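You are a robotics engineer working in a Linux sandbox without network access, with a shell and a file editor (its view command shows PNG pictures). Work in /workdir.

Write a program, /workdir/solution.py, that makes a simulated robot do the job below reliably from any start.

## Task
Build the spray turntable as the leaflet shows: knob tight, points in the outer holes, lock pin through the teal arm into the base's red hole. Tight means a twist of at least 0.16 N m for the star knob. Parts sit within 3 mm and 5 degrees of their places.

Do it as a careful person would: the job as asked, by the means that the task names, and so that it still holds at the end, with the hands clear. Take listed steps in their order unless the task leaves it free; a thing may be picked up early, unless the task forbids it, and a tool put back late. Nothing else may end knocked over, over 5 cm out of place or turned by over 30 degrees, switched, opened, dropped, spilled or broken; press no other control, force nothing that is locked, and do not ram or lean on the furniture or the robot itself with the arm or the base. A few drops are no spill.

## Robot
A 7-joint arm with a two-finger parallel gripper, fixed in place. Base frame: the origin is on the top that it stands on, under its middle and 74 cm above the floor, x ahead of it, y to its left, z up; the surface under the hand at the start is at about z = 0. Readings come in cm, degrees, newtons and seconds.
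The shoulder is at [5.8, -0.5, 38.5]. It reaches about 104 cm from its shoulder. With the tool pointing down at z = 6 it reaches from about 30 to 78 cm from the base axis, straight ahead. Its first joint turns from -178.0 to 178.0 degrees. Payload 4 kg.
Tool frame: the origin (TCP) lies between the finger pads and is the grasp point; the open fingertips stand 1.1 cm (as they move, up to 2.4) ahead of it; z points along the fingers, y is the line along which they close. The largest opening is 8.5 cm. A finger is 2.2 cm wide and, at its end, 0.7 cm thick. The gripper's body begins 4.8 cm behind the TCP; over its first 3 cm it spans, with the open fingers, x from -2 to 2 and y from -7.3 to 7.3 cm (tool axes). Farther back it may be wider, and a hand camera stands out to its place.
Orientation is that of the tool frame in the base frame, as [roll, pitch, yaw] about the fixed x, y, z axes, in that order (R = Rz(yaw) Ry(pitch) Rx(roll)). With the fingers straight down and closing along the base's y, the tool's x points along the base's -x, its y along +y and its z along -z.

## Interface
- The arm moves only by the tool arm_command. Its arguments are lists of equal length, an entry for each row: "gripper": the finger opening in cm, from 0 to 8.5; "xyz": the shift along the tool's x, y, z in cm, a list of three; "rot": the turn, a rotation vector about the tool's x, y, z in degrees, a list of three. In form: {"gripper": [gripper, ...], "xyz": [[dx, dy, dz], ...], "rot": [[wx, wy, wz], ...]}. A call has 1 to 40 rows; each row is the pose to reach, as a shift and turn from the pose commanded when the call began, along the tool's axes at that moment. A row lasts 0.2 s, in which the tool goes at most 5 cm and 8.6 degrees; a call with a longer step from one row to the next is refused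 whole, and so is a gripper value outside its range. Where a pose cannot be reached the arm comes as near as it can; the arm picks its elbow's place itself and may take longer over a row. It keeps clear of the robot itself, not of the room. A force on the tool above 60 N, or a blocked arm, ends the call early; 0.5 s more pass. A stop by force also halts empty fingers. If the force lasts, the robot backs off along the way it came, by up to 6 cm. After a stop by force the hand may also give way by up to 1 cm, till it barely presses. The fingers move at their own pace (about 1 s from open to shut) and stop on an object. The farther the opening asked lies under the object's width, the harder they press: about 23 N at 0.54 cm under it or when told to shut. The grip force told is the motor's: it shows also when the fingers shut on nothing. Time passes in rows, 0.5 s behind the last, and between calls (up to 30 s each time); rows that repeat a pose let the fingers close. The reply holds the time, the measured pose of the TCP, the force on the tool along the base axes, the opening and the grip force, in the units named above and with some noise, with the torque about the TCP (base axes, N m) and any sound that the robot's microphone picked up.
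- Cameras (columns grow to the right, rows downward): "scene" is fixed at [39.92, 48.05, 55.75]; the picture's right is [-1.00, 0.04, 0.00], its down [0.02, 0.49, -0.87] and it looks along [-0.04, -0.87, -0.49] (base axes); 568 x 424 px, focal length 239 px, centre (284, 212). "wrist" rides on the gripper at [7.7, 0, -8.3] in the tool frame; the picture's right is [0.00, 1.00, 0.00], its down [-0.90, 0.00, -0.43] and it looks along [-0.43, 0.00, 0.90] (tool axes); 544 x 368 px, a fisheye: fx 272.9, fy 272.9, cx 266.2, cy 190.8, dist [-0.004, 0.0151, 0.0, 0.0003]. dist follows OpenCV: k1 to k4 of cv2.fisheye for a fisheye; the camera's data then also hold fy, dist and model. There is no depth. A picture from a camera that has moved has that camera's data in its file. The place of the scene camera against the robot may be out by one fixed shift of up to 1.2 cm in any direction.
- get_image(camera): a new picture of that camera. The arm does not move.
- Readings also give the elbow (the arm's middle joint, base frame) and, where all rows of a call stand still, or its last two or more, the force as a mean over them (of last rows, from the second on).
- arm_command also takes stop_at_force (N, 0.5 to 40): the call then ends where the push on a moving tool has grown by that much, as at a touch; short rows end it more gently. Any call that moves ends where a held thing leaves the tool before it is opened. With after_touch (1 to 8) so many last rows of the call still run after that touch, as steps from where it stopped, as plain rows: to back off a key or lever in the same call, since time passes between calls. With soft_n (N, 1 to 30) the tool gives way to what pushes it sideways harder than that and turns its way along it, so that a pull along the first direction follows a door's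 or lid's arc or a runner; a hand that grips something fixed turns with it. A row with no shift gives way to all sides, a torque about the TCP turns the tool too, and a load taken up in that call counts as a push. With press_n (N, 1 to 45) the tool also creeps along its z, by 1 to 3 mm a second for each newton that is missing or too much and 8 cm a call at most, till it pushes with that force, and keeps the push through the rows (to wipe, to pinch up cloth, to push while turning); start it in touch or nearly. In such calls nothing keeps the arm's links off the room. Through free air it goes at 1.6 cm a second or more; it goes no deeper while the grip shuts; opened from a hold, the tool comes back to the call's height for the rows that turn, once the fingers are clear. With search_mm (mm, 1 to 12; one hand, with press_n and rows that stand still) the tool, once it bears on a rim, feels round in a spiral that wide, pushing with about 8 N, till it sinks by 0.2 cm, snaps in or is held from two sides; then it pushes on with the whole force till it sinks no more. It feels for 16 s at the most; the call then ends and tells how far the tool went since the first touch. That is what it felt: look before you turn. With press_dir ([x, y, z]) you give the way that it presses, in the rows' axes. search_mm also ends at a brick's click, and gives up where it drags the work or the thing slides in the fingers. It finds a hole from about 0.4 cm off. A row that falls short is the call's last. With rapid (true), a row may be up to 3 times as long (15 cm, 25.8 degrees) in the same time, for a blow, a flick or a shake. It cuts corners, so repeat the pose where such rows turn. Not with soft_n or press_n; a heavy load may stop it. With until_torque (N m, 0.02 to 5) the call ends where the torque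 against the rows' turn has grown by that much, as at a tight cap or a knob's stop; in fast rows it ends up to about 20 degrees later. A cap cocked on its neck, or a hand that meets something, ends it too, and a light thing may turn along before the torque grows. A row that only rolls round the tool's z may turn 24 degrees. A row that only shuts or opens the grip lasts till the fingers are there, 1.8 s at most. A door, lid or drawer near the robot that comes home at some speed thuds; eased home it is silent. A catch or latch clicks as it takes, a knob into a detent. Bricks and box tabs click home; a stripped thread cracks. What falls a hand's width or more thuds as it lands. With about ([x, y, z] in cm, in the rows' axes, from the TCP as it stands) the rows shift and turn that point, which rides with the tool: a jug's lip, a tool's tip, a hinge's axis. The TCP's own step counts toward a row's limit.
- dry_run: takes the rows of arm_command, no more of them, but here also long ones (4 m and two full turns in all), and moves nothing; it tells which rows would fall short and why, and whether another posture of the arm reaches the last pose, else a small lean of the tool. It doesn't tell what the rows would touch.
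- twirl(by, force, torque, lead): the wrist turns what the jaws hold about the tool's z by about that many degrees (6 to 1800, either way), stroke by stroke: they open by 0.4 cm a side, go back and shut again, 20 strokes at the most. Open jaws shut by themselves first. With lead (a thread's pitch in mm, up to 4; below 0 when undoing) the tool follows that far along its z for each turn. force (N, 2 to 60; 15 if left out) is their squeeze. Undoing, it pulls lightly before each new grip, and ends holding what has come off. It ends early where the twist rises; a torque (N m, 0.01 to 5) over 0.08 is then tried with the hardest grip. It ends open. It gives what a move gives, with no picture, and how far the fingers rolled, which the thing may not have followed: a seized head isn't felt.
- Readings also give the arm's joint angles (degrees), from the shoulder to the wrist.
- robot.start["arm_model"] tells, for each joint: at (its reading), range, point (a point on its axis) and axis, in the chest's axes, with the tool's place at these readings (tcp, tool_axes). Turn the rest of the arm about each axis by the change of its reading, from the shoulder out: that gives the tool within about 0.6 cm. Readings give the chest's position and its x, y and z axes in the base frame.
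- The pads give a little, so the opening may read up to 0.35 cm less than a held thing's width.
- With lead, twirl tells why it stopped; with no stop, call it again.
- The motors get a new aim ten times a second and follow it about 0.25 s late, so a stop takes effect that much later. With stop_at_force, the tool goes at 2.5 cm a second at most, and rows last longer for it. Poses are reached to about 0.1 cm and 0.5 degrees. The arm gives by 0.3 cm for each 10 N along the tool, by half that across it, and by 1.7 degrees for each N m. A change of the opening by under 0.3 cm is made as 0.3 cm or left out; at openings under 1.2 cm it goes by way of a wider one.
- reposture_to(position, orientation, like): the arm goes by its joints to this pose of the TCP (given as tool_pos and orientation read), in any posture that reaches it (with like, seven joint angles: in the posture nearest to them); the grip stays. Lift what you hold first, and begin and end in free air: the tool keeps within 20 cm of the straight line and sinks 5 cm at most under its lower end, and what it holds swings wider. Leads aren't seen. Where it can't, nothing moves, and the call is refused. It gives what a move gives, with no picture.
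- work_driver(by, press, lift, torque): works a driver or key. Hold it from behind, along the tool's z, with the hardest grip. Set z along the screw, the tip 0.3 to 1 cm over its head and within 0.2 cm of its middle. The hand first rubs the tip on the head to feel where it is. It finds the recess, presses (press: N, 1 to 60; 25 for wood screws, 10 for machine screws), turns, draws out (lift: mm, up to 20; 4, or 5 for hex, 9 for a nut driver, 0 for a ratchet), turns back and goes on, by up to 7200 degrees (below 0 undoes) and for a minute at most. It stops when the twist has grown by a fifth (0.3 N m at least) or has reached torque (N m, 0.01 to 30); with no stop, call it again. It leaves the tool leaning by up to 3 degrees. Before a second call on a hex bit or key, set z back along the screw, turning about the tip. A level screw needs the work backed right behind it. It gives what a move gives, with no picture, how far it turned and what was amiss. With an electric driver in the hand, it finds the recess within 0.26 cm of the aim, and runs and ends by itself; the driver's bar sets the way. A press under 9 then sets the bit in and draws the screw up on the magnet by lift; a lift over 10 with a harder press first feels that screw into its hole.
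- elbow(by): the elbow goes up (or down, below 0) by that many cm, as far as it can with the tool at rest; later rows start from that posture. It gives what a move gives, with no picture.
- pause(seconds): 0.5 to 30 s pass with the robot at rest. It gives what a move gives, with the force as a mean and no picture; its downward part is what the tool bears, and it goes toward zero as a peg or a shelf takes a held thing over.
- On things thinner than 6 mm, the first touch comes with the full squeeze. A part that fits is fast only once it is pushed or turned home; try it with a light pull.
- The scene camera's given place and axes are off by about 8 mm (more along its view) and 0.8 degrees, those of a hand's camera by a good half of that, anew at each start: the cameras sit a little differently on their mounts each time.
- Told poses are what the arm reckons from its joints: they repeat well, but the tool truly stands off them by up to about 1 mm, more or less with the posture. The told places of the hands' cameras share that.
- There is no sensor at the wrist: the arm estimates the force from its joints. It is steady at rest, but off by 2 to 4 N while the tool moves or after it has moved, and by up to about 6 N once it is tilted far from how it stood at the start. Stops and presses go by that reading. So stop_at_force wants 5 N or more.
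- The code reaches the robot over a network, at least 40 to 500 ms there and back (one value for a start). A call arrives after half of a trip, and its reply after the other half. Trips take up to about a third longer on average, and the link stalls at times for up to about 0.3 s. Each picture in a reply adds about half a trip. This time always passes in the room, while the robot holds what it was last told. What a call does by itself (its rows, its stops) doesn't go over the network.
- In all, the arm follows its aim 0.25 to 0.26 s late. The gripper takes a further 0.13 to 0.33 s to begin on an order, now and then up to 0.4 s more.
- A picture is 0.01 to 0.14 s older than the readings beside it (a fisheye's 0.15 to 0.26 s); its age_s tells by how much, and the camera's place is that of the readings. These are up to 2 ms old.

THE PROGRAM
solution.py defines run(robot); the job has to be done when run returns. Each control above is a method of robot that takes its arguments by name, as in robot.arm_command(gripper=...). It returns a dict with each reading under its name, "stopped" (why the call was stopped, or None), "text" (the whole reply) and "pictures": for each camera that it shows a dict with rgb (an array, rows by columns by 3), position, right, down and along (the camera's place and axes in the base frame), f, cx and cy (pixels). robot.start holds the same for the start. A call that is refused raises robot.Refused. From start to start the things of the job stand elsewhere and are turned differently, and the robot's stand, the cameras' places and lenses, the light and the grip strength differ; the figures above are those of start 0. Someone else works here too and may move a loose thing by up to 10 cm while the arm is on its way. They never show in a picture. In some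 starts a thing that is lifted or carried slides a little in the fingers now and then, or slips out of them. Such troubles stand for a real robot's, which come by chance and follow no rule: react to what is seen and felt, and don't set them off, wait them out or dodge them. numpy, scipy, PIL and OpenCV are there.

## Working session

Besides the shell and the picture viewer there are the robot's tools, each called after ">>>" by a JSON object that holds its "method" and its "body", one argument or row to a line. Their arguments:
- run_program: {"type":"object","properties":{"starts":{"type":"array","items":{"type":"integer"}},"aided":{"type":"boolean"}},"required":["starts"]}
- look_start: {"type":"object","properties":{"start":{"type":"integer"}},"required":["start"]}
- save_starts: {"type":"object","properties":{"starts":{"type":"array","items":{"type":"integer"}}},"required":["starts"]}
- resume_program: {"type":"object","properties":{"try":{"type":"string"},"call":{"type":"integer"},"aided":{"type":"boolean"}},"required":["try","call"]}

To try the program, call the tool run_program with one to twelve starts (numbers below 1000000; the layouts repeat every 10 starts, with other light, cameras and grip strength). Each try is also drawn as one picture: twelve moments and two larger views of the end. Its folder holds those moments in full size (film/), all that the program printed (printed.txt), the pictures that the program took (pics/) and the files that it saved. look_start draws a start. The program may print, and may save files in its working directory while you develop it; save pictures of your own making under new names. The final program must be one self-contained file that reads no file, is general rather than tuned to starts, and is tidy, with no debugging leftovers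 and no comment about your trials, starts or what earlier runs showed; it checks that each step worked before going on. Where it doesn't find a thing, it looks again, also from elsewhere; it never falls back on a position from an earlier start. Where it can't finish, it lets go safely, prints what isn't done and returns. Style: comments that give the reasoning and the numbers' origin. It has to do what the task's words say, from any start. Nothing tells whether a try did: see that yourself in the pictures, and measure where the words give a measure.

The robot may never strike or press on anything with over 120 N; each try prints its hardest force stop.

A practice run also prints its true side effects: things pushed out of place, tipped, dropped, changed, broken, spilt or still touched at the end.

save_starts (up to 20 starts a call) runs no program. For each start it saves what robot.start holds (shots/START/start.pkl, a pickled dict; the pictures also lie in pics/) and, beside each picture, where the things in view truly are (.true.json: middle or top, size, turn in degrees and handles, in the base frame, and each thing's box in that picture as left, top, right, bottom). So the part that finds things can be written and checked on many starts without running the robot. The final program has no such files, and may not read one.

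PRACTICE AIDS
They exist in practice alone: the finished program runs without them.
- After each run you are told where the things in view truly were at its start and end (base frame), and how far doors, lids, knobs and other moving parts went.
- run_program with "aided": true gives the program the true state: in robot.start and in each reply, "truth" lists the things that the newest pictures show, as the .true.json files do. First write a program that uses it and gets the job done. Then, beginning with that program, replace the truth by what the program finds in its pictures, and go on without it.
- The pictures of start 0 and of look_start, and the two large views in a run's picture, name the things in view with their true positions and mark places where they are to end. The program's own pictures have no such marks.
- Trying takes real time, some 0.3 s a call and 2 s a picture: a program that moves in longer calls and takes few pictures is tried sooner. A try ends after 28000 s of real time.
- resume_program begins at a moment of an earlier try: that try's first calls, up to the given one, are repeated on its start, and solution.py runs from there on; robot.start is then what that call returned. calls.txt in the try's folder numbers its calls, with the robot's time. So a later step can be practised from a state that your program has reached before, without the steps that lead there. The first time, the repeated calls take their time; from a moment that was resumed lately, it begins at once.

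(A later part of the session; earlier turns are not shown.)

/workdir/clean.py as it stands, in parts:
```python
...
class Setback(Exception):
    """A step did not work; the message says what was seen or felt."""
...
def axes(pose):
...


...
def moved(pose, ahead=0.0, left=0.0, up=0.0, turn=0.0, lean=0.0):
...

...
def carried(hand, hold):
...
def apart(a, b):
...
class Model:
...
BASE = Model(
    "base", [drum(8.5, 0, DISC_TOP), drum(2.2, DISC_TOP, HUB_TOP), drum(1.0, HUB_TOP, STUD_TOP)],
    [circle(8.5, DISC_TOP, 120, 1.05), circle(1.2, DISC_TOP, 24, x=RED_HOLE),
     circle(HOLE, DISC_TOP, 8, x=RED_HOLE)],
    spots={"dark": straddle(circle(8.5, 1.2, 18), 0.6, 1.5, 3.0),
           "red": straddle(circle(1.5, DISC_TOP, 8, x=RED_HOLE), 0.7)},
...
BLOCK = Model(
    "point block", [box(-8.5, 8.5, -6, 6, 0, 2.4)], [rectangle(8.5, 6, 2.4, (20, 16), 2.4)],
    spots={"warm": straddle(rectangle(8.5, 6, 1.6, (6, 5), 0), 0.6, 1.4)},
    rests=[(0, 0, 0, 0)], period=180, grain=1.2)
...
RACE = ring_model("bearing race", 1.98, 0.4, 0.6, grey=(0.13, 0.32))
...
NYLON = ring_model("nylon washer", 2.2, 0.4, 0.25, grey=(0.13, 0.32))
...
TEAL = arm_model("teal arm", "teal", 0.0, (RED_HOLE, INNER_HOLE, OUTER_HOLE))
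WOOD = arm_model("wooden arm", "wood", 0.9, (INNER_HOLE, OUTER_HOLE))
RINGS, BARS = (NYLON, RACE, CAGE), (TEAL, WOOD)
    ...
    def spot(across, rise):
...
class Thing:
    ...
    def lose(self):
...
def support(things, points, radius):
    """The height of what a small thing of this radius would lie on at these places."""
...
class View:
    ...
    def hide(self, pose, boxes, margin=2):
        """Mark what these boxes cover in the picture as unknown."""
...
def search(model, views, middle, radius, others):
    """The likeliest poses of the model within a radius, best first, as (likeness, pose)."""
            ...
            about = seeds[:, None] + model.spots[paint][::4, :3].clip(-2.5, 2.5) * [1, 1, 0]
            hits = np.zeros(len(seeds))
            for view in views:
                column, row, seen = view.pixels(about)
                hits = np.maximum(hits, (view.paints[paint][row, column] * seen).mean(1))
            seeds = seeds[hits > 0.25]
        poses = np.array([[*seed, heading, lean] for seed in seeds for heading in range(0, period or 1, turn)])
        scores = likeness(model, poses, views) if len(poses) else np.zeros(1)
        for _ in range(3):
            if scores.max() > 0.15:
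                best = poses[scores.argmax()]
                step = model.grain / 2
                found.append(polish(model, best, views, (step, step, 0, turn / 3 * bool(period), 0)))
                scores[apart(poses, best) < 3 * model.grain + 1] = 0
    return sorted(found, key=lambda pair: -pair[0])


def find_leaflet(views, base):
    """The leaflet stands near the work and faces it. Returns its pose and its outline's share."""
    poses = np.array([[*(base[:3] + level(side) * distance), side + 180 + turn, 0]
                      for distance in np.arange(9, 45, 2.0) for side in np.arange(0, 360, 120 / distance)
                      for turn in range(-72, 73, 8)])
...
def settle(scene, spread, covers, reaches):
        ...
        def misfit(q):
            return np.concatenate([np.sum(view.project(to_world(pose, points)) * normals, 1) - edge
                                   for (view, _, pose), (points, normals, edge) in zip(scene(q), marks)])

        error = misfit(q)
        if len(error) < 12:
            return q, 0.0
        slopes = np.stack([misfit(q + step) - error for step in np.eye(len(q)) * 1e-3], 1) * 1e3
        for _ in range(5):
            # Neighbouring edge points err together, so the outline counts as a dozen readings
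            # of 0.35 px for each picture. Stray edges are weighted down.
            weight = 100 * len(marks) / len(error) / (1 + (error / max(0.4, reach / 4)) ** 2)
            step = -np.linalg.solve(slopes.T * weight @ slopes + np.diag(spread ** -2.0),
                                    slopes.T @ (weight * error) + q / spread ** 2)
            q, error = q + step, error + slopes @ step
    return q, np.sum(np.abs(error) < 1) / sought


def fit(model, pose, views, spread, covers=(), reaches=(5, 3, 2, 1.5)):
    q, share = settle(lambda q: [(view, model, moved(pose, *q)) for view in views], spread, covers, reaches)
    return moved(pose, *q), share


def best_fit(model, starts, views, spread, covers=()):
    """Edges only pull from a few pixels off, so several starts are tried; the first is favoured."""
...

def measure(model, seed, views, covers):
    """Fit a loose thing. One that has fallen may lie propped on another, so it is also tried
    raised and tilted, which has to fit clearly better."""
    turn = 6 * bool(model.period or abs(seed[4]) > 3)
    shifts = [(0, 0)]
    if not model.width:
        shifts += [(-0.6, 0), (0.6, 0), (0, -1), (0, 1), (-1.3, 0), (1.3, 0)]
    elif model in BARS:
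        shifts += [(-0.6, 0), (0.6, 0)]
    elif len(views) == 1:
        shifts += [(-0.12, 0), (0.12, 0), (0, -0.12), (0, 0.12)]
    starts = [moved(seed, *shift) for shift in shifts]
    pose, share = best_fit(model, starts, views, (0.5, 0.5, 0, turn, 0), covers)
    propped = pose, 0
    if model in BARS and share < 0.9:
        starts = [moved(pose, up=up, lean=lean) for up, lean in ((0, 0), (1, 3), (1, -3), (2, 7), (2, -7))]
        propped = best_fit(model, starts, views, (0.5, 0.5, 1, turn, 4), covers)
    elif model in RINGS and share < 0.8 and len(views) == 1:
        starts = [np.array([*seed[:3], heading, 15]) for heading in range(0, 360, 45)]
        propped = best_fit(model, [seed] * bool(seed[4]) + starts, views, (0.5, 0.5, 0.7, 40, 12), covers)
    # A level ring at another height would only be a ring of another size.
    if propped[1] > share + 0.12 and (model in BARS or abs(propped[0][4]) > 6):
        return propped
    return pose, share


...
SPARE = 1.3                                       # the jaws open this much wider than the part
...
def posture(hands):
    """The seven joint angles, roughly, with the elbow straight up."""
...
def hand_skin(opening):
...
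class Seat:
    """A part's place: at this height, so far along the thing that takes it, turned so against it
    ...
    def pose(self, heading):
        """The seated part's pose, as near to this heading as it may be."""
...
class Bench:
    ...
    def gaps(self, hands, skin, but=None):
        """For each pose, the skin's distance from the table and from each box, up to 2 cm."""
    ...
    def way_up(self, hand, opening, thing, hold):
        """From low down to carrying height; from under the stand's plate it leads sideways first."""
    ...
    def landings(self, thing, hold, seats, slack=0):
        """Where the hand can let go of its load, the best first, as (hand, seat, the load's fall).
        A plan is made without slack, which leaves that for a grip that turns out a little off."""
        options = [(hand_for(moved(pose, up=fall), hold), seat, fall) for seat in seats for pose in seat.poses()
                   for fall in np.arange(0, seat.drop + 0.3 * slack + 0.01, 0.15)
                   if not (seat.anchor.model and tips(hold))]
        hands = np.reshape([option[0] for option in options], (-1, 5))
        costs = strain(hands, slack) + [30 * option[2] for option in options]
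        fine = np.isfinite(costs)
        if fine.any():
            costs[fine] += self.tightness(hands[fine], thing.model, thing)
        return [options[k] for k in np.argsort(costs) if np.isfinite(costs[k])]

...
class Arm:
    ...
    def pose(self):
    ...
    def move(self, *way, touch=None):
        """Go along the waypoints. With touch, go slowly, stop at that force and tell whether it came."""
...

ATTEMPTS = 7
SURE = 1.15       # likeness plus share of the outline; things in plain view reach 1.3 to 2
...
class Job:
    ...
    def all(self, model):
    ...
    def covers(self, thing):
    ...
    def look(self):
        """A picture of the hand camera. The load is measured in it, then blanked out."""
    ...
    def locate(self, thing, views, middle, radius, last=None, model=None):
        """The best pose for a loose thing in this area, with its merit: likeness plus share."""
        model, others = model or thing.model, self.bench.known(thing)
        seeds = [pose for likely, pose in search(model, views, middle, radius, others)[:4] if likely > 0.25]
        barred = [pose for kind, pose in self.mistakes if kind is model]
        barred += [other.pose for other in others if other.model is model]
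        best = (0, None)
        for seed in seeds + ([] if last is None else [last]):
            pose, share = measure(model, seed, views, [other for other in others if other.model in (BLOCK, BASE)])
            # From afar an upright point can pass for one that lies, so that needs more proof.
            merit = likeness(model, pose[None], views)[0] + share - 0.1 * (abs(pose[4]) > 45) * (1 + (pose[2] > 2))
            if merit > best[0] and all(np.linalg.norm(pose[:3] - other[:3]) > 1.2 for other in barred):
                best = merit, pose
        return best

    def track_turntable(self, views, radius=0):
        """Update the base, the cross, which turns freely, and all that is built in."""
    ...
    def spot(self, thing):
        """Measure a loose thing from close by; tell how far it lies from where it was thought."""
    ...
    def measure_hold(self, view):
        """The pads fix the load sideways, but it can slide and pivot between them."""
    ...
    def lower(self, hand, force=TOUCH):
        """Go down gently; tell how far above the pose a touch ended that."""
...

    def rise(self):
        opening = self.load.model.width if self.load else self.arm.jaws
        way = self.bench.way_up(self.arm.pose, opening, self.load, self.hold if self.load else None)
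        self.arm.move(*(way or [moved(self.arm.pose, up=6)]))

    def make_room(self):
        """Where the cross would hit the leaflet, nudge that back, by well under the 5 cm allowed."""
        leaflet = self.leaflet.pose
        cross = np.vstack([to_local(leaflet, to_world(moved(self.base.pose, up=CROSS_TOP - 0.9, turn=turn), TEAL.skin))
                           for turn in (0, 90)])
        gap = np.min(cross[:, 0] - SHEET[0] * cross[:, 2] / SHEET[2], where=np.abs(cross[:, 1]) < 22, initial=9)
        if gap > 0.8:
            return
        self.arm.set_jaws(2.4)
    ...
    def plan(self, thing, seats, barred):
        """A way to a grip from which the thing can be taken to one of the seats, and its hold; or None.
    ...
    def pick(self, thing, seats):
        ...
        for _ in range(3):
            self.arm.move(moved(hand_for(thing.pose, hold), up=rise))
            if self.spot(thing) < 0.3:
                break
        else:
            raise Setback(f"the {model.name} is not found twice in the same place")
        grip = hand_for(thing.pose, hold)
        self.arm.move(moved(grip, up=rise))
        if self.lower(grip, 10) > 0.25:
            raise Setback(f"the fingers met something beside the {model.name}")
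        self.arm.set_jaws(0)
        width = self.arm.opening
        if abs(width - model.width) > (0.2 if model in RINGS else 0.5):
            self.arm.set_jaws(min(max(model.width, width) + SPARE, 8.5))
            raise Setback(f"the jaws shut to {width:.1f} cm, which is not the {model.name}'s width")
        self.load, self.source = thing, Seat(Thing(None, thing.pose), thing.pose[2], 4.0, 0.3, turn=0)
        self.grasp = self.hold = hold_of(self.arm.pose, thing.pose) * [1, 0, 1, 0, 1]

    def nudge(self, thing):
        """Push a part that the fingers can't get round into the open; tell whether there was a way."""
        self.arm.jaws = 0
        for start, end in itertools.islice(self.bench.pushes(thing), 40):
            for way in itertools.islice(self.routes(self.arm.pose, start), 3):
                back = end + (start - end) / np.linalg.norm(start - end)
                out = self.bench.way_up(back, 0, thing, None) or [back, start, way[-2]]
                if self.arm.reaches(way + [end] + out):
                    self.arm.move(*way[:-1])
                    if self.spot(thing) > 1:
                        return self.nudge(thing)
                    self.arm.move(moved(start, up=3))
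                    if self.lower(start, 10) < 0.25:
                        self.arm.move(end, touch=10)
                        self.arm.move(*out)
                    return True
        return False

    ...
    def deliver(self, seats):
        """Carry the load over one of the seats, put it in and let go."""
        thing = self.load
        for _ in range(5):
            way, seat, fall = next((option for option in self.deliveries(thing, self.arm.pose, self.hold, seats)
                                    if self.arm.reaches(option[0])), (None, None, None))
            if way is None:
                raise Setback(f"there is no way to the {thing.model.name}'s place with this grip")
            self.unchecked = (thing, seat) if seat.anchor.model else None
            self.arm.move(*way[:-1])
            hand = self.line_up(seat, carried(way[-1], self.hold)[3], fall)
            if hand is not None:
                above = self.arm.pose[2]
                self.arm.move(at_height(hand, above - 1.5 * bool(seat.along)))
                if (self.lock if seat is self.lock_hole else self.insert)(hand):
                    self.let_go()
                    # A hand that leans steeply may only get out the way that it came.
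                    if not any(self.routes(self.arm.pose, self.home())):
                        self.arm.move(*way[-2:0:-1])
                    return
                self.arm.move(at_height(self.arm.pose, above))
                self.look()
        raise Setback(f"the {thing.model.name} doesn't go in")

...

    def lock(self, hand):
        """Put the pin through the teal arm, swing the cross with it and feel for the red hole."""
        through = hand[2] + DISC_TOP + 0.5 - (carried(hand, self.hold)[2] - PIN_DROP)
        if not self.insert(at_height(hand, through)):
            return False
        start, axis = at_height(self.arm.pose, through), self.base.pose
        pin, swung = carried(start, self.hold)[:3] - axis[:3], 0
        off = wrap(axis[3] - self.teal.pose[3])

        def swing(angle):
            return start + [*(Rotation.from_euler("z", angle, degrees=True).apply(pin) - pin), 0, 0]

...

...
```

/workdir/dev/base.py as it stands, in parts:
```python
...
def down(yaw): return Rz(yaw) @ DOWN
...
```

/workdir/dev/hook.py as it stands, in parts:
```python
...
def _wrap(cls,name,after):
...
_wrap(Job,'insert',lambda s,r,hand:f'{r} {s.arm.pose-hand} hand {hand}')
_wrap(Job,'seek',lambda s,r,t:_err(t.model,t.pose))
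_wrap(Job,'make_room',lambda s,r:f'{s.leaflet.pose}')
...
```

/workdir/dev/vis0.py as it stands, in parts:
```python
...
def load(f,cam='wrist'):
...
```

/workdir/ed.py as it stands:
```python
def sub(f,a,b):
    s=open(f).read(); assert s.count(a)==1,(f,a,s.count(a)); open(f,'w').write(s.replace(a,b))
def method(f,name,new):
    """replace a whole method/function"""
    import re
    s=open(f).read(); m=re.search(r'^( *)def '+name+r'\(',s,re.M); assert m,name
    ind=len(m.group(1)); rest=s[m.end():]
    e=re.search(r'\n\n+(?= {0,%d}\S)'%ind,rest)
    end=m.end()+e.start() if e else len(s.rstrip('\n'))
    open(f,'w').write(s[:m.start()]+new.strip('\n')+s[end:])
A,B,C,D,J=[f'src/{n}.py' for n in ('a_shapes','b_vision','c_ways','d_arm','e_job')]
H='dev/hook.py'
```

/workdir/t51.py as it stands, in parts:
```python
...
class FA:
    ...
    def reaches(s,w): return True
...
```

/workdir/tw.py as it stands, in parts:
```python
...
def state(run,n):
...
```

```bash
cd /workdir; cat tw.py; cat > t62.py <<'E'
exec(open('tw.py').read())
import glob,re
for d in sorted(glob.glob('runs/014*')+glob.glob('runs/015*')+glob.glob('runs/017*')+glob.glob('runs/018*')+glob.glob('runs/019*')+glob.glob('runs/020*')):
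    L=open(d+'/log.txt').read().split('\n'); pic=None; last=None; pics=[]
    for l in L:
        m=re.search(r' pic (\d+)',l)
        if m: pic=int(m.group(1))
        m=re.search(r' plan ([a-z ]+) hand',l)
        if m: cur=m.group(1)
        if ' insert ' in l and cur=='wooden arm': pics.append(pic)
    for n in pics[-1:]:
        j,v,tr=state(d[5:],n)
        if not j.load or j.load.model is not WOOD: continue
        j.grasp=j.hold.copy(); j.measure_hold(v); v.hide(j.load.pose,WOOD.boxes)
        T={t['name']:np.array(t['centre']) for t in tr}
        if 'upper cross arm' not in T or 'lower cross arm' not in T: continue
        eb=j.load.pose[:3]-T['upper cross arm']
        j.teal.seat=Seat(j.base,5.4,8.1,turn=0)
        for t in j.bench.things:
            if t.seat is True: t.seat=Seat(j.base,t.pose[2],8.1)
        j.track_turntable([v]); e1=j.teal.pose[:3]-T['lower cross arm']
        p,sh=best_fit(TEAL,[j.teal.pose],[v],(0.15,0.15,0,2,0),j.covers(j.teal)); e2=p[:3]-T['lower cross arm']
        R=axes(v.hand*[1,1,1,1,0])
        print(d[5:],n,'lean %3.0f'%v.hand[4],'bar',(eb@R)[:2],'miss base',((e1-eb)@R)[:2],'miss teal',((e2-eb)@R)[:2],'%.2f'%sh,flush=True)
E
timeout 500 python t62.py
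```

```text
import pickle,glob,time,sys
for f in ('a_shapes','b_vision','c_ways','d_arm','e_job'): exec(open(f'src/{f}.py').read())
from mont import mont
np.set_printoptions(precision=2,suppress=True,linewidth=170)
_s=open('tv.py').read(); exec(_s[_s.index('NAMES='):])
class _R:
    start={}; Refused=KeyError
def state(run,n):
    r=ld(f'runs/{run}/{n:03d}.pkl'); d=r['dev']; j=Job(_R()); j.mount=d['mount']; j.arm.reading={'opening':d['opening']}
    k=0
    for t,(name,p,seat) in zip(j.bench.things,d['things']):
        t.pose=p
        if seat: t.seat=Seat(j.base,p[2],8.1) if t.model not in (TEAL,WOOD) else Seat(j.base if t.model is TEAL else j.teal,5.4,8.1,turn=0 if t.model is TEAL else 90)
    j.hold=d['hold']; j.loadname=d['load']
    return j,j.view(r['pictures']['wrist'],d['opening']),truth(r.get('truth',[]))
```

```bash
cd /workdir; grep -n "def truth" -A12 tv.py; sed -i 's/if not j.load or j.load.model is not WOOD: continue/if j.loadname!="wooden arm": continue\n        j.load=j.wood; tr=ld(f"{d}\/{n:03d}.pkl").get("truth",[])/; /j.teal.seat=Seat/d; /for t in j.bench.things:/d; /if t.seat is True/d' t62.py; timeout 550 python t62.py
```

```text
6:def truth(L):
7-    T=[]
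8-    for t in L:
9-        if t['name'] in NAMES:
10-            m,dz=NAMES[t['name']]; p=np.array([*t['centre'],t['yaw'],0.]); p[2]+=dz
11-            if abs(t.get('tilt',0))>40: p[4]=t['tilt']; p[2]-=dz
12-            if not any(x.model is m and apart(x.pose,p)<.5 for x in T): T.append(Thing(m,p))
13-    return T
14-def draw(v,things,covers=(),S=1):
15-    im=v.picture['rgb'][...,::-1].copy(); im[v.hidden>0]=im[v.hidden>0]*.6+[80,0,0]
16-    im=cv2.resize(im,None,fx=S,fy=S,interpolation=cv2.INTER_CUBIC)
17-    for m,p in things:
18-        P,n=v.outline(m,p,covers)
014_start42 30 lean   9 bar [ 0.08 -0.  ] miss base [-0.   -0.07] miss teal [-0.   -0.07] 0.98
014_start43 50 lean -25 bar [ 0.06 -0.07] miss base [-0.    0.05] miss teal [0.   0.03] 0.98
014_start45 41 lean   0 bar [-0.02  0.  ] miss base [0.05 0.02] miss teal [0.05 0.02] 0.98
014_start46 46 lean  -0 bar [ 0.03 -0.1 ] miss base [-0.01 -0.03] miss teal [-0.01 -0.03] 0.98
014_start48 37 lean  20 bar [0.   0.05] miss base [ 0.1  -0.04] miss teal [ 0.1  -0.04] 0.97
014_start49 40 lean -37 bar [0.03 0.05] miss base [0.15 0.05] miss teal [0.16 0.06] 0.96
015_start50 27 lean -15 bar [-0.03  0.02] miss base [ 0.11 -0.  ] miss teal [ 0.11 -0.  ] 0.93
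015_start51 49 lean -11 bar [0.36 0.  ] miss base [-0.42  0.06] miss teal [-0.41  0.03] 0.98
015_start52 30 lean   5 bar [0.03 0.04] miss base [-0.03 -0.09] miss teal [-0.03 -0.09] 0.96
015_start53 28 lean -25 bar [ 0.09 -0.07] miss base [-0.    0.11] miss teal [0.01 0.11] 0.99
015_start54 27 lean  -0 bar [ 0.   -0.09] miss base [-0.07  0.02] miss teal [-0.07  0.01] 0.93
015_start55 30 lean   0 bar [0.1 0. ] miss base [0.02 0.05] miss teal [0.03 0.05] 0.98
015_start56 27 lean   0 bar [-0.01  0.06] miss base [ 0.03 -0.04] miss teal [ 0.03 -0.04] 0.99
015_start57 27 lean -30 bar [0.02 0.09] miss base [ 0.01 -0.1 ] miss teal [ 0.01 -0.1 ] 0.99
015_start58 28 lean  20 bar [-0.05  0.  ] miss base [ 0.02 -0.09] miss teal [ 0.02 -0.09] 1.00
015_start59 28 lean -22 bar [0.01 0.  ] miss base [-0.01 -0.01] miss teal [ 0.   -0.02] 0.95
017_start51 36 lean  15 bar [-0.   0.1] miss base [-0.03 -0.06] miss teal [-0.02 -0.06] 1.00
018_start103 42 lean -25 bar [ 0.07 -0.05] miss base [ 0.01 -0.02] miss teal [ 0.01 -0.02] 0.99
018_start108 44 lean  24 bar [-0.04 -0.02] miss base [-0.04 -0.01] miss teal [-0.04 -0.01] 0.99
019_start110 27 lean -15 bar [0.08 0.  ] miss base [-0.05 -0.05] miss teal [-0.05 -0.05] 1.00
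019_start113 30 lean -25 bar [ 0.04 -0.06] miss base [ 0.07 -0.02] miss teal [ 0.07 -0.02] 0.97
019_start115 27 lean  -0 bar [-0.06  0.03] miss base [ 0.05 -0.03] miss teal [ 0.05 -0.03] 0.99
019_start118 27 lean  23 bar [-0.09 -0.07] miss base [-0.03  0.09] miss teal [-0.03  0.09] 1.00
```

```bash
cd /workdir; for f in t56.py t57.py t58.py t59.py; do echo "## $f"; cut -c1-220 $f | head -14; done; grep -l "tilt[1-9]" runs/018*/log.txt runs/019*/log.txt | head; grep -h "spot \(bearing\|roller\|nylon\)" runs/021*/log.txt | awk '{n=$(NF); print}' | grep -v " -\?0\. *\]" | cut -c1-100
```

```text
## t56.py
exec(open('t52.py').read().split("\nif __name__")[0])
for s in range(int(sys.argv[1]),int(sys.argv[2])):
    j,f=setup(s,'painting point 1'); model,seats=f.args; P=j.all(POINT); out=[]
    for k in range(4):
        for t,x in zip(P[1:],[x for x in seats if x is not seats[k]]): t.seat=x; t.pose=x.pose(0)
        t=P[0]; t.pose=None
        H=[h for tilt in (111,-111) for c,h in zip(*holds_for(POINT,tilt)) if abs(tilt-h[4])<=35 and h[2]<-1.9 and h[0]==0]
        ok=[]
        for h in H:
            for hand,seat,fall in j.bench.landings(t,h,[seats[k]])[:5]:
                if j.bench.way_up(hand,2.4,t,h): ok.append(int(h[4])); break
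        out.append(ok)
    print(s,out,flush=True)
## t57.py
exec(open('tw.py').read())
for run,n,p in (('019_start110',34,[66,-17.6,.9]),('019_start110',38,[66,-17.6,.9]),('019_start110',39,[66,-17.6,.9]),('019_start110',54,[66,-17.6,.9]),('019_start110',55,[65.9,-17.6,.9]),('019_start115',34,[69.3,-16.1,1
    j,v,tr=state(run,n); t=j.all(NYLON)[0]; p=np.array([*p,0,0]); t0=time.time()
    m,pose=j.locate(t,[v],p,3,p); T=[x for x in ld(f'runs/{run}/{n:03d}.pkl')['truth'] if x['name']=='nylon washer'][0]
    print(run,n,'%.2f'%m,pose,'like %.2f'%likeness(NYLON,pose[None],[v])[0],T['centre'],T['tilt'],'%.1fs'%(time.time()-t0),[round(j.locate(t,[v],pose,.5,pose,o)[0],2) for o in (RACE,CAGE)])
## t58.py
exec(open('t52.py').read().split("\nif __name__")[0])
for s,pose in ((3,[43.36,12.47,1.33,207.6,111]),(3,[35.9,1.6,1.33,3,-111]),(3,[39,-2,1.33,120,111]),(3,[39,-2,1.33,30,111]),(13,None),(18,None),(19,None),(30,None)):
    j,f=setup(s,'painting point 1'); model,seats=f.args
    t=min([t for t in j.all(model) if not t.seat],key=lambda t:apart(t.pose,j.base.pose)-abs(t.pose[4]))
    if pose: t.pose=np.array(pose,float)
    t0=time.time(); j.arm.jaws=0
    for k,(a,b) in enumerate(itertools.islice(j.bench.pushes(t),40)):
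        if any(j.routes(j.home(),a)): print(s,t.pose,k,a,b,bool(j.bench.way_up(b,0,t,None)),'%.1fs'%(time.time()-t0)); break
    else: print(s,t.pose,'none','%.1fs'%(time.time()-t0))
## t59.py
exec(open('t52.py').read().replace("open('t51.py').read()","open('t51.py').read().replace('clean.py','/tmp/c2.py')").split("\nif __name__")[0])
for s,pose in ((3,[39,-2,1.33,120,111]),(3,[39,-2,1.33,30,111]),(19,None)):
    j,f=setup(s,'painting point 1'); model,seats=f.args
    t=min([t for t in j.all(model) if not t.seat],key=lambda t:apart(t.pose,j.base.pose)-abs(t.pose[4]))
    if pose: t.pose=np.array(pose,float)
    t0=time.time(); j.arm.jaws=0; here=t.pose; seen=set(); print(s,here)
    for k,(a,b) in enumerate(j.bench.pushes(t)):
        key=tuple((b-a).round(1))
        if key in seen: continue
        if any(j.routes(j.home(),a)):
            seen.add(key); d=(b-a); t.pose=here+d*(1-.7/np.linalg.norm(d)); g=next(j.bench.grips(t,set()),None); t.pose=here
            print('  ',k,a,d[:2],g and g[0])
            if len(seen)>7: break
runs/018_start100/log.txt
runs/018_start103/log.txt
runs/018_start106/log.txt
runs/018_start108/log.txt
runs/019_start110/log.txt
runs/019_start113/log.txt
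runs/019_start115/log.txt
runs/019_start118/log.txt
 105 c61 spot bearing race 0.89 [ 66.21  47.59   1.46 425.17  -7.16] 
  96 c60 spot bearing race 1.09 [ 40.09 -14.01   1.54 365.64  -8.75] 
 102 c61 spot bearing race 0.89 [ 81.42 -14.31   1.58   8.86  -7.09] 
 107 c65 spot bearing race 0.86 [ 81.4  -14.24   1.54  35.12  -6.89] 
 146 c85 spot bearing race 0.29 [ 81.43 -14.29   1.54  34.53  -6.89] 
 148 c87 spot bearing race 0.02 [ 81.45 -14.29   1.54  34.97  -6.89] 
```

```bash
cd /workdir; cat > t63.py <<'E'
exec(open('tw.py').read())
_m=measure
def measure(model,seed,views,covers):
    flat=best_fit(model,[moved(seed*[1,1,1,1,0],*s) for s in [(0,0),(-.12,0),(.12,0),(0,-.12),(0,.12)]],views,(.5,.5,0,0,0),covers)
    r=_m(model,seed,views,covers); print('     seed',seed,'flat %.2f'%flat[1],'->',r[0],'%.2f'%r[1]); return r
src=open('t57.py').read().split('\n')[1]; cases=eval(src[len('for run,n,p in '):-1])
cases=[(r,n,p,NYLON) for r,n,p in cases]+[('021_start64',14,[40.2,-14.3,1.8],RACE),('021_start66',15,[81.5,-14.26,1.8],RACE),('021_start66',17,[81.5,-14.26,1.8],RACE),('021_start61',15,[66.2,47.7,1.8],RACE)]
for run,n,p,M in cases:
    j,v,tr=state(run,n); t=min([x for x in j.all(M) if not x.seat],key=lambda x:9 if x.pose is None else apart(x.pose,np.array(p))); p=np.array([*p,0,0]); print(run,n)
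    m,pose=j.locate(t,[v],p,3,p); print('  =',pose,'%.2f'%m)
E
timeout 300 python t63.py
```

```text
019_start110 34
     seed [ 66.08 -17.64   0.9    0.     0.  ] flat 0.56 -> [ 65.94 -17.64   0.58  -6.33  14.19] 0.90
     seed [ 67.2  -16.21   0.9    0.     0.  ] flat 0.26 -> [ 67.12 -16.29   0.9    0.    -0.  ] 0.26
     seed [ 64.84 -19.36   0.2    0.     0.  ] flat 0.26 -> [ 64.9  -19.49   0.2   -0.    -0.  ] 0.26
     seed [ 66.  -17.6   0.9   0.    0. ] flat 0.55 -> [ 65.93 -17.64   0.57  -6.54  14.13] 0.91
  = [ 65.93 -17.64   0.57  -6.54  14.13] 1.91
019_start110 38
     seed [ 66.11 -17.64   0.9    0.     0.  ] flat 0.76 -> [ 65.98 -17.62   0.6   -3.81  15.74] 0.93
     seed [ 65.14 -19.1    0.2    0.     0.  ] flat 0.33 -> [ 64.96 -19.29   0.2    0.    -0.  ] 0.33
     seed [ 67.2  -18.95   0.9    0.     0.  ] flat 0.29 -> [ 67.33 -18.72   0.9   -0.    -0.  ] 0.29
     seed [ 66.  -17.6   0.9   0.    0. ] flat 0.76 -> [ 65.98 -17.62   0.59  -4.13  15.78] 0.93
  = [ 65.98 -17.62   0.6   -3.81  15.74] 1.93
019_start110 39
     seed [ 66.  -17.6   0.9   0.    0. ] flat 0.54 -> [ 65.9  -17.64   0.58  -5.27  15.45] 0.93
     seed [ 65.03 -19.25   0.2    0.     0.  ] flat 0.26 -> [ 64.86 -19.47   0.2    0.    -0.  ] 0.26
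     seed [ 67.12 -16.25   0.9    0.     0.  ] flat 0.23 -> [ 67.29 -16.28   0.9   -0.    -0.  ] 0.23
     seed [ 66.  -17.6   0.9   0.    0. ] flat 0.54 -> [ 65.9  -17.64   0.58  -5.27  15.45] 0.93
  = [ 65.9  -17.64   0.58  -5.27  15.45] 1.93
019_start110 54
     seed [ 66.04 -17.64   0.9    0.     0.  ] flat 0.60 -> [ 65.91 -17.66   0.57  -7.38  14.29] 0.91
     seed [ 65.1  -19.21   0.2    0.     0.  ] flat 0.19 -> [ 64.94 -19.4    0.2   -0.    -0.  ] 0.19
     seed [ 67.24 -18.95   0.9    0.     0.  ] flat 0.29 -> [ 67.19 -18.68   0.9   -0.    -0.  ] 0.29
     seed [ 66.  -17.6   0.9   0.    0. ] flat 0.60 -> [ 65.92 -17.66   0.58  -7.31  14.36] 0.91
  = [ 65.91 -17.66   0.57  -7.38  14.29] 1.91
019_start110 55
     seed [ 64.29 -19.55   6.5    0.     0.  ] flat 0.16 -> [ 64.23 -19.51   6.5   -0.    -0.  ] 0.16
     seed [ 65.   -15.28   0.2    0.     0.  ] flat 0.12 -> [ 65.08 -15.2    0.2    0.    -0.  ] 0.12
     seed [ 65.9 -17.6   0.9   0.    0. ] flat 0.00 -> [ 65.89 -17.62   0.9    0.    -0.  ] 0.00
  = [ 64.23 -19.51   6.5   -0.    -0.  ] 0.54
019_start115 34
     seed [ 69.9  -16.44   1.8    0.     0.  ] flat 0.55 -> [ 69.66 -16.27   0.95  37.03  23.89] 0.92
     seed [ 71.17 -17.38   1.8    0.     0.  ] flat 0.33 -> [ 71.01 -17.21   1.8   -0.    -0.  ] 0.33
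     seed [ 68.74 -17.6    0.2    0.     0.  ] flat 0.28 -> [ 68.64 -17.52   0.2    0.    -0.  ] 0.28
     seed [ 69.3 -16.1   1.8   0.    0. ] flat 0.51 -> [ 69.69 -16.44   1.8    0.    -0.  ] 0.51
  = [ 69.66 -16.27   0.95  37.03  23.89] 1.90
019_start115 35
     seed [ 69.85 -16.7    1.8    0.     0.  ] flat 0.37 -> [ 69.53 -16.36   1.02  52.79  16.64] 0.65
     seed [ 68.5  -17.82   0.2    0.     0.  ] flat 0.30 -> [ 68.6  -17.87   0.2    0.     0.  ] 0.30
     seed [ 69.4  -14.75   0.9    0.     0.  ] flat 0.33 -> [ 69.48 -14.87   0.9    0.     0.  ] 0.33
     seed [ 69.7 -16.4   1.8   0.    0. ] flat 0.37 -> [ 69.67 -16.36   1.26  52.24  18.68] 0.64
  = [ 69.53 -16.36   1.02  52.79  16.64] 1.44
019_start115 39
     seed [ 69.74 -16.32   1.8    0.     0.  ] flat 0.64 -> [ 69.65 -16.27   0.97  35.56  24.04] 0.97
     seed [ 71.05 -17.45   1.8    0.     0.  ] flat 0.39 -> [ 70.92 -17.28   1.23  -2.01  19.98] 0.51
     seed [ 70.9  -13.55   1.8    0.     0.  ] flat 0.38 -> [ 70.91 -13.49   1.8    0.    -0.  ] 0.38
     seed [ 69.7 -16.4   1.8   0.    0. ] flat 0.62 -> [ 69.65 -16.27   0.97  35.7   24.03] 0.97
  = [ 69.65 -16.27   0.97  35.56  24.04] 1.96
019_start115 40
     seed [ 69.48 -16.29   0.9    0.     0.  ] flat 0.53 -> [ 69.64 -16.29   0.93  36.64  23.86] 0.89
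     seed [ 71.65 -16.93   1.8    0.     0.  ] flat 0.41 -> [ 71.61 -16.65   1.8   -0.     0.  ] 0.41
     seed [ 70.38 -14.75   1.8    0.     0.  ] flat 0.33 -> [ 70.42 -14.97   1.8    0.     0.  ] 0.33
     seed [ 69.7 -16.4   1.8   0.    0. ] flat 0.45 -> [ 69.58 -16.31   1.05  47.88  18.51] 0.75
  = [ 69.64 -16.29   0.93  36.64  23.86] 1.86
021_start64 14
     seed [ 40.2  -14.11   1.8    0.     0.  ] flat 0.71 -> [ 40.13 -14.05   1.8   -0.    -0.  ] 0.71
     seed [ 42.26 -13.36   1.8    0.     0.  ] flat 0.46 -> [ 42.18 -13.5    1.8   -0.    -0.  ] 0.46
     seed [ 42.86 -15.54   1.8    0.     0.  ] flat 0.33 -> [ 42.81 -15.37   1.8   -0.     0.  ] 0.33
     seed [ 40.2 -14.3   1.8   0.    0. ] flat 0.69 -> [ 40.13 -14.05   1.8   -0.    -0.  ] 0.69
  = [ 40.13 -14.05   1.8   -0.    -0.  ] 1.65
021_start66 15
     seed [ 81.58 -14.22   1.8    0.     0.  ] flat 0.74 -> [ 81.39 -14.32   1.51 199.83   9.56] 0.86
     seed [ 82.96 -11.97   1.8    0.     0.  ] flat 0.26 -> [ 83.2  -11.92   1.8    0.    -0.  ] 0.26
     seed [ 80.9  -11.49   1.8    0.     0.  ] flat 0.32 -> [ 80.99 -11.34   1.8    0.     0.  ] 0.32
     seed [ 81.5  -14.26   1.8    0.     0.  ] flat 0.75 -> [ 81.38 -14.33   1.49 203.11   9.57] 0.88
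  = [ 81.38 -14.33   1.49 203.11   9.57] 1.69
021_start66 17
     seed [ 81.54 -14.22   1.8    0.     0.  ] flat 0.75 -> [ 81.4  -14.24   1.54  35.88  -7.21] 0.90
     seed [ 82.62 -11.52   1.8    0.     0.  ] flat 0.29 -> [ 82.32 -11.41   1.8    0.    -0.  ] 0.29
     seed [ 80.22 -11.67   1.8    0.     0.  ] flat 0.40 -> [ 80.21 -11.56   1.8   -0.    -0.  ] 0.40
     seed [ 81.5  -14.26   1.8    0.     0.  ] flat 0.74 -> [ 81.49 -14.25   1.8   -0.    -0.  ] 0.74
  = [ 81.4  -14.24   1.54  35.88  -7.21] 1.73
021_start61 15
     seed [66.2 47.7  1.8  0.   0. ] flat 0.73 -> [66.19 47.7   1.8   0.   -0.  ] 0.73
     seed [65.22 50.36  1.8   0.    0.  ] flat 0.30 -> [65.17 50.54  1.8   0.    0.  ] 0.30
     seed [63.76 48.45  1.8   0.    0.  ] flat 0.35 -> [63.71 48.36  1.8  -0.   -0.  ] 0.35
     seed [66.2 47.7  1.8  0.   0. ] flat 0.73 -> [66.19 47.7   1.8   0.   -0.  ] 0.73
  = [66.19 47.7   1.8   0.   -0.  ] 1.59
```

```bash
cd /workdir; cp -r src src_021; cat > e9.py <<'E'
from ed import *
# 1. tilted rings only where something can prop them
sub(B,'''def measure(model, seed, views, covers):
    """Fit a loose thing. One that has fallen may lie propped on another, so it is also tried
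    raised and tilted, which has to fit clearly better."""
''','''def measure(model, seed, views, others):
    """Fit a loose thing. One that has fallen may lie propped on another, so it is also tried
    raised and tilted, which has to fit clearly better."""
    covers = [other for other in others if other.model in (BLOCK, BASE)]
''')
sub(B,'''    elif model in RINGS and share < 0.8 and len(views) == 1:
        starts = [np.array([*seed[:3], heading, 15]) for heading in range(0, 360, 45)]
        propped = best_fit(model, [seed] * bool(seed[4]) + starts, views, (0.5, 0.5, 0.7, 40, 12), covers)
    # A level ring at another height would only be a ring of another size.
    if propped[1] > share + 0.12 and (model in BARS or abs(propped[0][4]) > 6):
''','''    elif model in RINGS and share < 0.8 and len(views) == 1:
        # A ring can only tilt where something higher is under its rim than under its middle.
        if support(others, pose[None, :3], model.width / 2 + 0.3) > support(others, pose[None, :3], 0.1):
            starts = [np.array([*seed[:3], heading, 15]) for heading in range(0, 360, 45)]
            propped = best_fit(model, [seed] * bool(seed[4]) + starts, views, (0.5, 0.5, 0.7, 40, 12), covers)
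    # A ring that is nearly level, but at another height, would only be a ring of another size.
    if propped[1] > share + 0.12 and (model in BARS or abs(propped[0][4]) > 10):
''')
sub(J,'measure(model, seed, views, [other for other in others if other.model in (BLOCK, BASE)])','measure(model, seed, views, others)')
# 2. pick
sub(J,'''        for _ in range(3):
            way, hold = self.plan(thing, seats, set()) or (None, None)
            if not way:
                if not self.nudge(thing):
                    self.mistakes.append((model, thing.pose))
                thing.lose()
                raise Setback(f"there is no way to take the {model.name} to its place from where it lay")
            thing.pose = carried(way[-1], hold)
            self.arm.jaws = model.width + SPARE
            self.arm.move(*way[:-1])
            if self.spot(thing) < 0.6:
                break
''','''        for _ in range(5):
            way, hold = self.plan(thing, seats, set()) or (None, None)
            if way:
                thing.pose = carried(way[-1], hold)
                self.arm.jaws = model.width + SPARE
                self.arm.move(*way[:-1])
                if self.spot(thing) < 0.6:
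                    break
            elif not self.nudge(thing):
                self.mistakes.append((model, thing.pose))
                thing.lose()
                raise Setback(f"there is no way to take the {model.name} to its place from where it lies")
        else:
            raise Setback(f"no grip on the {model.name} stands a closer look")
''')
sub(J,'''        if self.lower(grip, 10) > 0.25:
            raise Setback(f"the fingers met something beside the {model.name}")
''','''        # A ring that lies flat on its ground is so low that the fingertips have to brush that ground.
        sink = 0.22 * (model in RINGS and self.bench.gaps(grip[None], hand_skin(model.width), thing).min() < 0.2)
        if self.lower(moved(grip, up=-sink), 10) > 0.25 + sink:
            raise Setback(f"the fingers met something beside the {model.name}")
''')
sub(J,'''                    if self.spot(thing) > 1:
                        return self.nudge(thing)
                    self.arm.move(moved(start, up=3))
                    if self.lower(start, 10) < 0.25:
                        self.arm.move(end, touch=10)
                        self.arm.move(*out)
                    return True
''','''                    # If a close look shows it otherwise, it may not need the push at all.
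                    if self.spot(thing) < 0.6:
                        self.arm.move(moved(start, up=3))
                        if self.lower(start, 10) > 0.25:
                            raise Setback(f"the fingers met something beside the {thing.model.name}")
                        self.arm.move(end, touch=10)
                        thing.pose = thing.pose + (self.arm.pose - start) * [1, 1, 0, 0, 0] - 0.7 * way_on
                        self.arm.move(*out)
                    return True
''')
sub(J,'''                back = end + (start - end) / np.linalg.norm(start - end)
                out = self.bench.way_up(back, 0, thing, None) or [back, start, way[-2]]
''','''                way_on = (end - start) / np.linalg.norm(end - start)
                out = self.bench.way_up(end - way_on, 0, thing, None) or [end - way_on, start, way[-2]]
''')
# 3. deliver
sub(J,'''        for _ in range(5):
            way, seat, fall = next(''','''        # After two misses the pictures are taken to be a little off, and the aim is varied.
        for aside in ((0, 0), (0, 0), (-0.15, 0), (0.15, 0), (0, 0.15), (0, -0.15)):
            way, seat, fall = next(''')
sub(J,'''                above = self.arm.pose[2]
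''','''                hand, above = moved(hand, *aside), self.arm.pose[2]
''')
sub(J,'''                if (self.lock if seat is self.lock_hole else self.insert)(hand):
''','''                if (self.lock if seat is self.lock_hole else self.insert)(hand) and self.lies_level(seat):
''')
sub(J,'''    def lock(self, hand):
''','''    def lies_level(self, seat):
        """An arm that catches on the spindle pivots in the pads and lets the hand go on down."""
        if self.load.model not in BARS or not seat.anchor.model:
            return True
        self.look()
        return abs(self.load.pose[4]) < 2.5 and self.load.pose[2] < seat.height + 0.35

    def lock(self, hand):
''')
# 4. rise
method(J,'rise','''
    def rise(self):
        """Go up to carrying height. With a joint at its end, the hand has to lean or slide first."""
        hand, skin, hold = self.arm.pose, self.skin(), self.hold if self.load else None
        opening = self.load.model.width if self.load else self.arm.jaws
        room = np.minimum(self.bench.gaps(hand[None], skin, self.load), 0.2) - 0.1
        for ahead, lean in itertools.product((0, 3, -3), (0, -10, 10, -20, 20)):
            start = moved(hand, ahead, up=0.5 * bool(ahead or lean), lean=lean)
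            way = self.bench.way_up(start, opening, self.load, hold) or [start, moved(start, up=6)]
            if (self.bench.gaps(start[None], skin, self.load) > room).all() and self.arm.reaches(way):
                return self.arm.move(*way)
        self.arm.move(moved(hand, up=6))
''')
sub(J,'ATTEMPTS = 7','ATTEMPTS = 9')
# 5. landings
sub(C,'''        fine = np.isfinite(costs)
        if fine.any():
            costs[fine] +=''','''        if thing.model in BARS and seats[0].anchor.model:
            # Feeling for the notch tilts the hand by some degrees, for which the elbow needs room.
            costs[posture(hands)[:, 3] > 135 + 6 * slack] = np.inf
        fine = np.isfinite(costs)
        if fine.any():
            costs[fine] +=''')
sub(H,"_wrap(Job,'seek'","_wrap(Job,'lies_level',lambda s,r,seat:f'{r} {s.load.pose}' if s.load.model in BARS else '')\n_wrap(Job,'nudge',lambda s,r,t:f'{r} {t.pose}')\n_wrap(Job,'seek'")
E
python e9.py && ./mk.sh && (timeout 550 python t51.py 0 10 > o1.txt & timeout 550 python t51.py 10 30 > o2.txt; wait; cat o1.txt; grep -e FAIL -e PARK -e Error o2.txt | cut -c1-170; grep -c layout o2.txt)
```

```text
1812 solution.py
layout 0 [ 51.9 -11.7]
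  wooden arm         pick [ 25.4  -2.2   2.7 312.  -15. ] hold [-3.5 -2.8 15. ] off 3.8 place [ 54.9  -8.8   7.2  44.  -15. ] fall 0.00 0.7s
layout 1 [35. 30.]
   PARK wooden arm [   5.    26.5    0.9 -180.     0. ] -> [   6.7   27.5    0.9 -180.     0. ] pick [  16.    26.5    2.5 -180.     0. ] hold [11.  -1.6  0. ] off -11.0 6 9.6s
  wooden arm         pick [ 13.9  27.5   2.7   0.  -15. ] hold [-6.4 -3.6 15. ] off 6.8 place [ 38.9  36.    7.2 417.  -15. ] fall 0.00 9.8s
layout 2 [28.6 41. ]
  wooden arm         pick [24.5 71.2  2.5 92.   5. ] hold [ 3.9 -1.9 -5. ] off -3.9 place [ 29.5  37.1   7.  103.    5. ] fall 0.00 0.1s
layout 3 [ 45.5 -12. ]
  wooden arm         pick [ 24.    1.2   2.7 297.  -25. ] hold [-3.2 -3.5 25. ] off 3.7 place [ 47.9 -15.7   7.2 -57.  -25. ] fall 0.00 0.4s
layout 4 [44.1 15. ]
  teal arm           pick [ 19.3  -2.6   2.6  53.  -35. ] hold [-4.1 -5.  35. ] off 5.3 place [ 48.1  19.7   7.1  49.  -35. ] fall 0.00 0.4s
layout 5 [45.  -4.8]
layout 6 [50.8 -7. ]
layout 7 [46.9 -2.6]
  wooden arm         pick [ 22.1  14.6   2.7 312.  -30. ] hold [-3.  -3.8 30. ] off 3.8 place [ 51.4  -3.1   7.2 354.  -30. ] fall 0.00 0.2s
  painting point 1   pick [ 46.7  32.4   2.7  94.  -35. ] hold [  0.   -1.9 -76. ] off -0.4 place [ 46.6  12.8   8.1 345.   76. ] fall 0.75 7.5s
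layout 8 [44.7 -2.4]
  wooden arm         pick [ 24.1  12.6   2.8 141.   20. ] hold [  3.3  -3.2 -20. ] off -3.7 place [41.9 -5.6  7.3 49.  20. ] fall 0.00 0.6s
layout 9 [ 44.3 -18. ]
  wooden arm         pick [ 26.2  -1.5   2.7 320.  -15. ] hold [-3.5 -2.8 15. ] off 3.8 place [ 47.6 -20.5   7.2 323.  -15. ] fall 0.00 0.3s
   PARK painting point 1 [ 56.3  11.3   1.3 106.  111. ] -> [ 55.8  13.2   1.3 106.  111. ] pick [ 56.4  11.2   3.3 286.  -10. ] hold [   0.2   -1.9 -101. ] off -0.4 6 70
   NOPARK painting point 1 [ 28.   26.2   1.3 401.2 111. ] [array([ 26.7,  22.4,   1.3, 473.2, 111. ]), array([ 26.1,  20.5,   1.3, 473.2, 111. ])]
   FAIL painting point 1 [ 28.   26.2   1.3 401.2 111. ] 136.3s
   FAIL painting point 2 [23.6 34.   3.  -8.   0. ] 46.2s
   FAIL painting point 3 [24.5 40.   3.  -8.   0. ] 25.8s
   FAIL painting point 4 [19.  40.8  3.  -8.   0. ] 10.3s
   PARK painting point 1 [ 30.2  42.1   1.3 328.7 111. ] -> [ 29.2  40.4   1.3 328.7 111. ] pick [ 30.4  42.    3.6 328.7 -10. ] hold [  0.2  -2.3 121. ] off 0.8 6 7.8s
   PARK painting point 1 [ 62.9  22.    1.3 565.4 111. ] -> [ 61.3  23.1   1.3 565.4 111. ] pick [ 63.4  22.2   3.2 745.4 -15. ] hold [  0.   -1.9 -96. ] off -0.4 6 18.0s
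9
```

```bash
cd /workdir; cut -c1-150 o2.txt
```

```text
layout 10 [ 45.6 -10.5]
layout 11 [47.5 12.7]
layout 12 [45.9  4.8]
   PARK painting point 1 [ 56.3  11.3   1.3 106.  111. ] -> [ 55.8  13.2   1.3 106.  111. ] pick [ 56.4  11.2   3.3 286.  -10. ] hold [   0.2   -1.9 -
  painting point 1   pick [ 56.   12.6   3.2 286.  -20. ] hold [  0.   -1.9 -91. ] off -0.4 place [ 60.2   9.1   7.6 285.   91. ] fall 0.75 72.3s
layout 13 [43.7 17.4]
   NOPARK painting point 1 [ 28.   26.2   1.3 401.2 111. ] [array([ 26.7,  22.4,   1.3, 473.2, 111. ]), array([ 26.1,  20.5,   1.3, 473.2, 111. ])]
   FAIL painting point 1 [ 28.   26.2   1.3 401.2 111. ] 136.3s
layout 14 [45.6  8.6]
   FAIL painting point 2 [23.6 34.   3.  -8.   0. ] 46.2s
   FAIL painting point 3 [24.5 40.   3.  -8.   0. ] 25.8s
   FAIL painting point 4 [19.  40.8  3.  -8.   0. ] 10.3s
layout 15 [38.1 23.2]
layout 16 [34.8 30.4]
   PARK painting point 1 [ 30.2  42.1   1.3 328.7 111. ] -> [ 29.2  40.4   1.3 328.7 111. ] pick [ 30.4  42.    3.6 328.7 -10. ] hold [  0.2  -2.3 121
  painting point 1   pick [ 28.2  41.    2.9 508.7 -35. ] hold [  0.   -1.9 -76. ] off -0.4 place [48.3 26.9  8.1 45.  76. ] fall 0.75 8.2s
layout 17 [51.3  5.6]
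   PARK painting point 1 [ 62.9  22.    1.3 565.4 111. ] -> [ 61.3  23.1   1.3 565.4 111. ] pick [ 63.4  22.2   3.2 745.4 -15. ] hold [  0.   -1.9 -96
  painting point 1   pick [ 61.9  23.4   3.2 745.4 -20. ] hold [  0.   -1.9 -91. ] off -0.4 place [ 56.6  20.9   7.5 300.   91. ] fall 0.60 18.9s
layout 18 [25.5 36. ]
```

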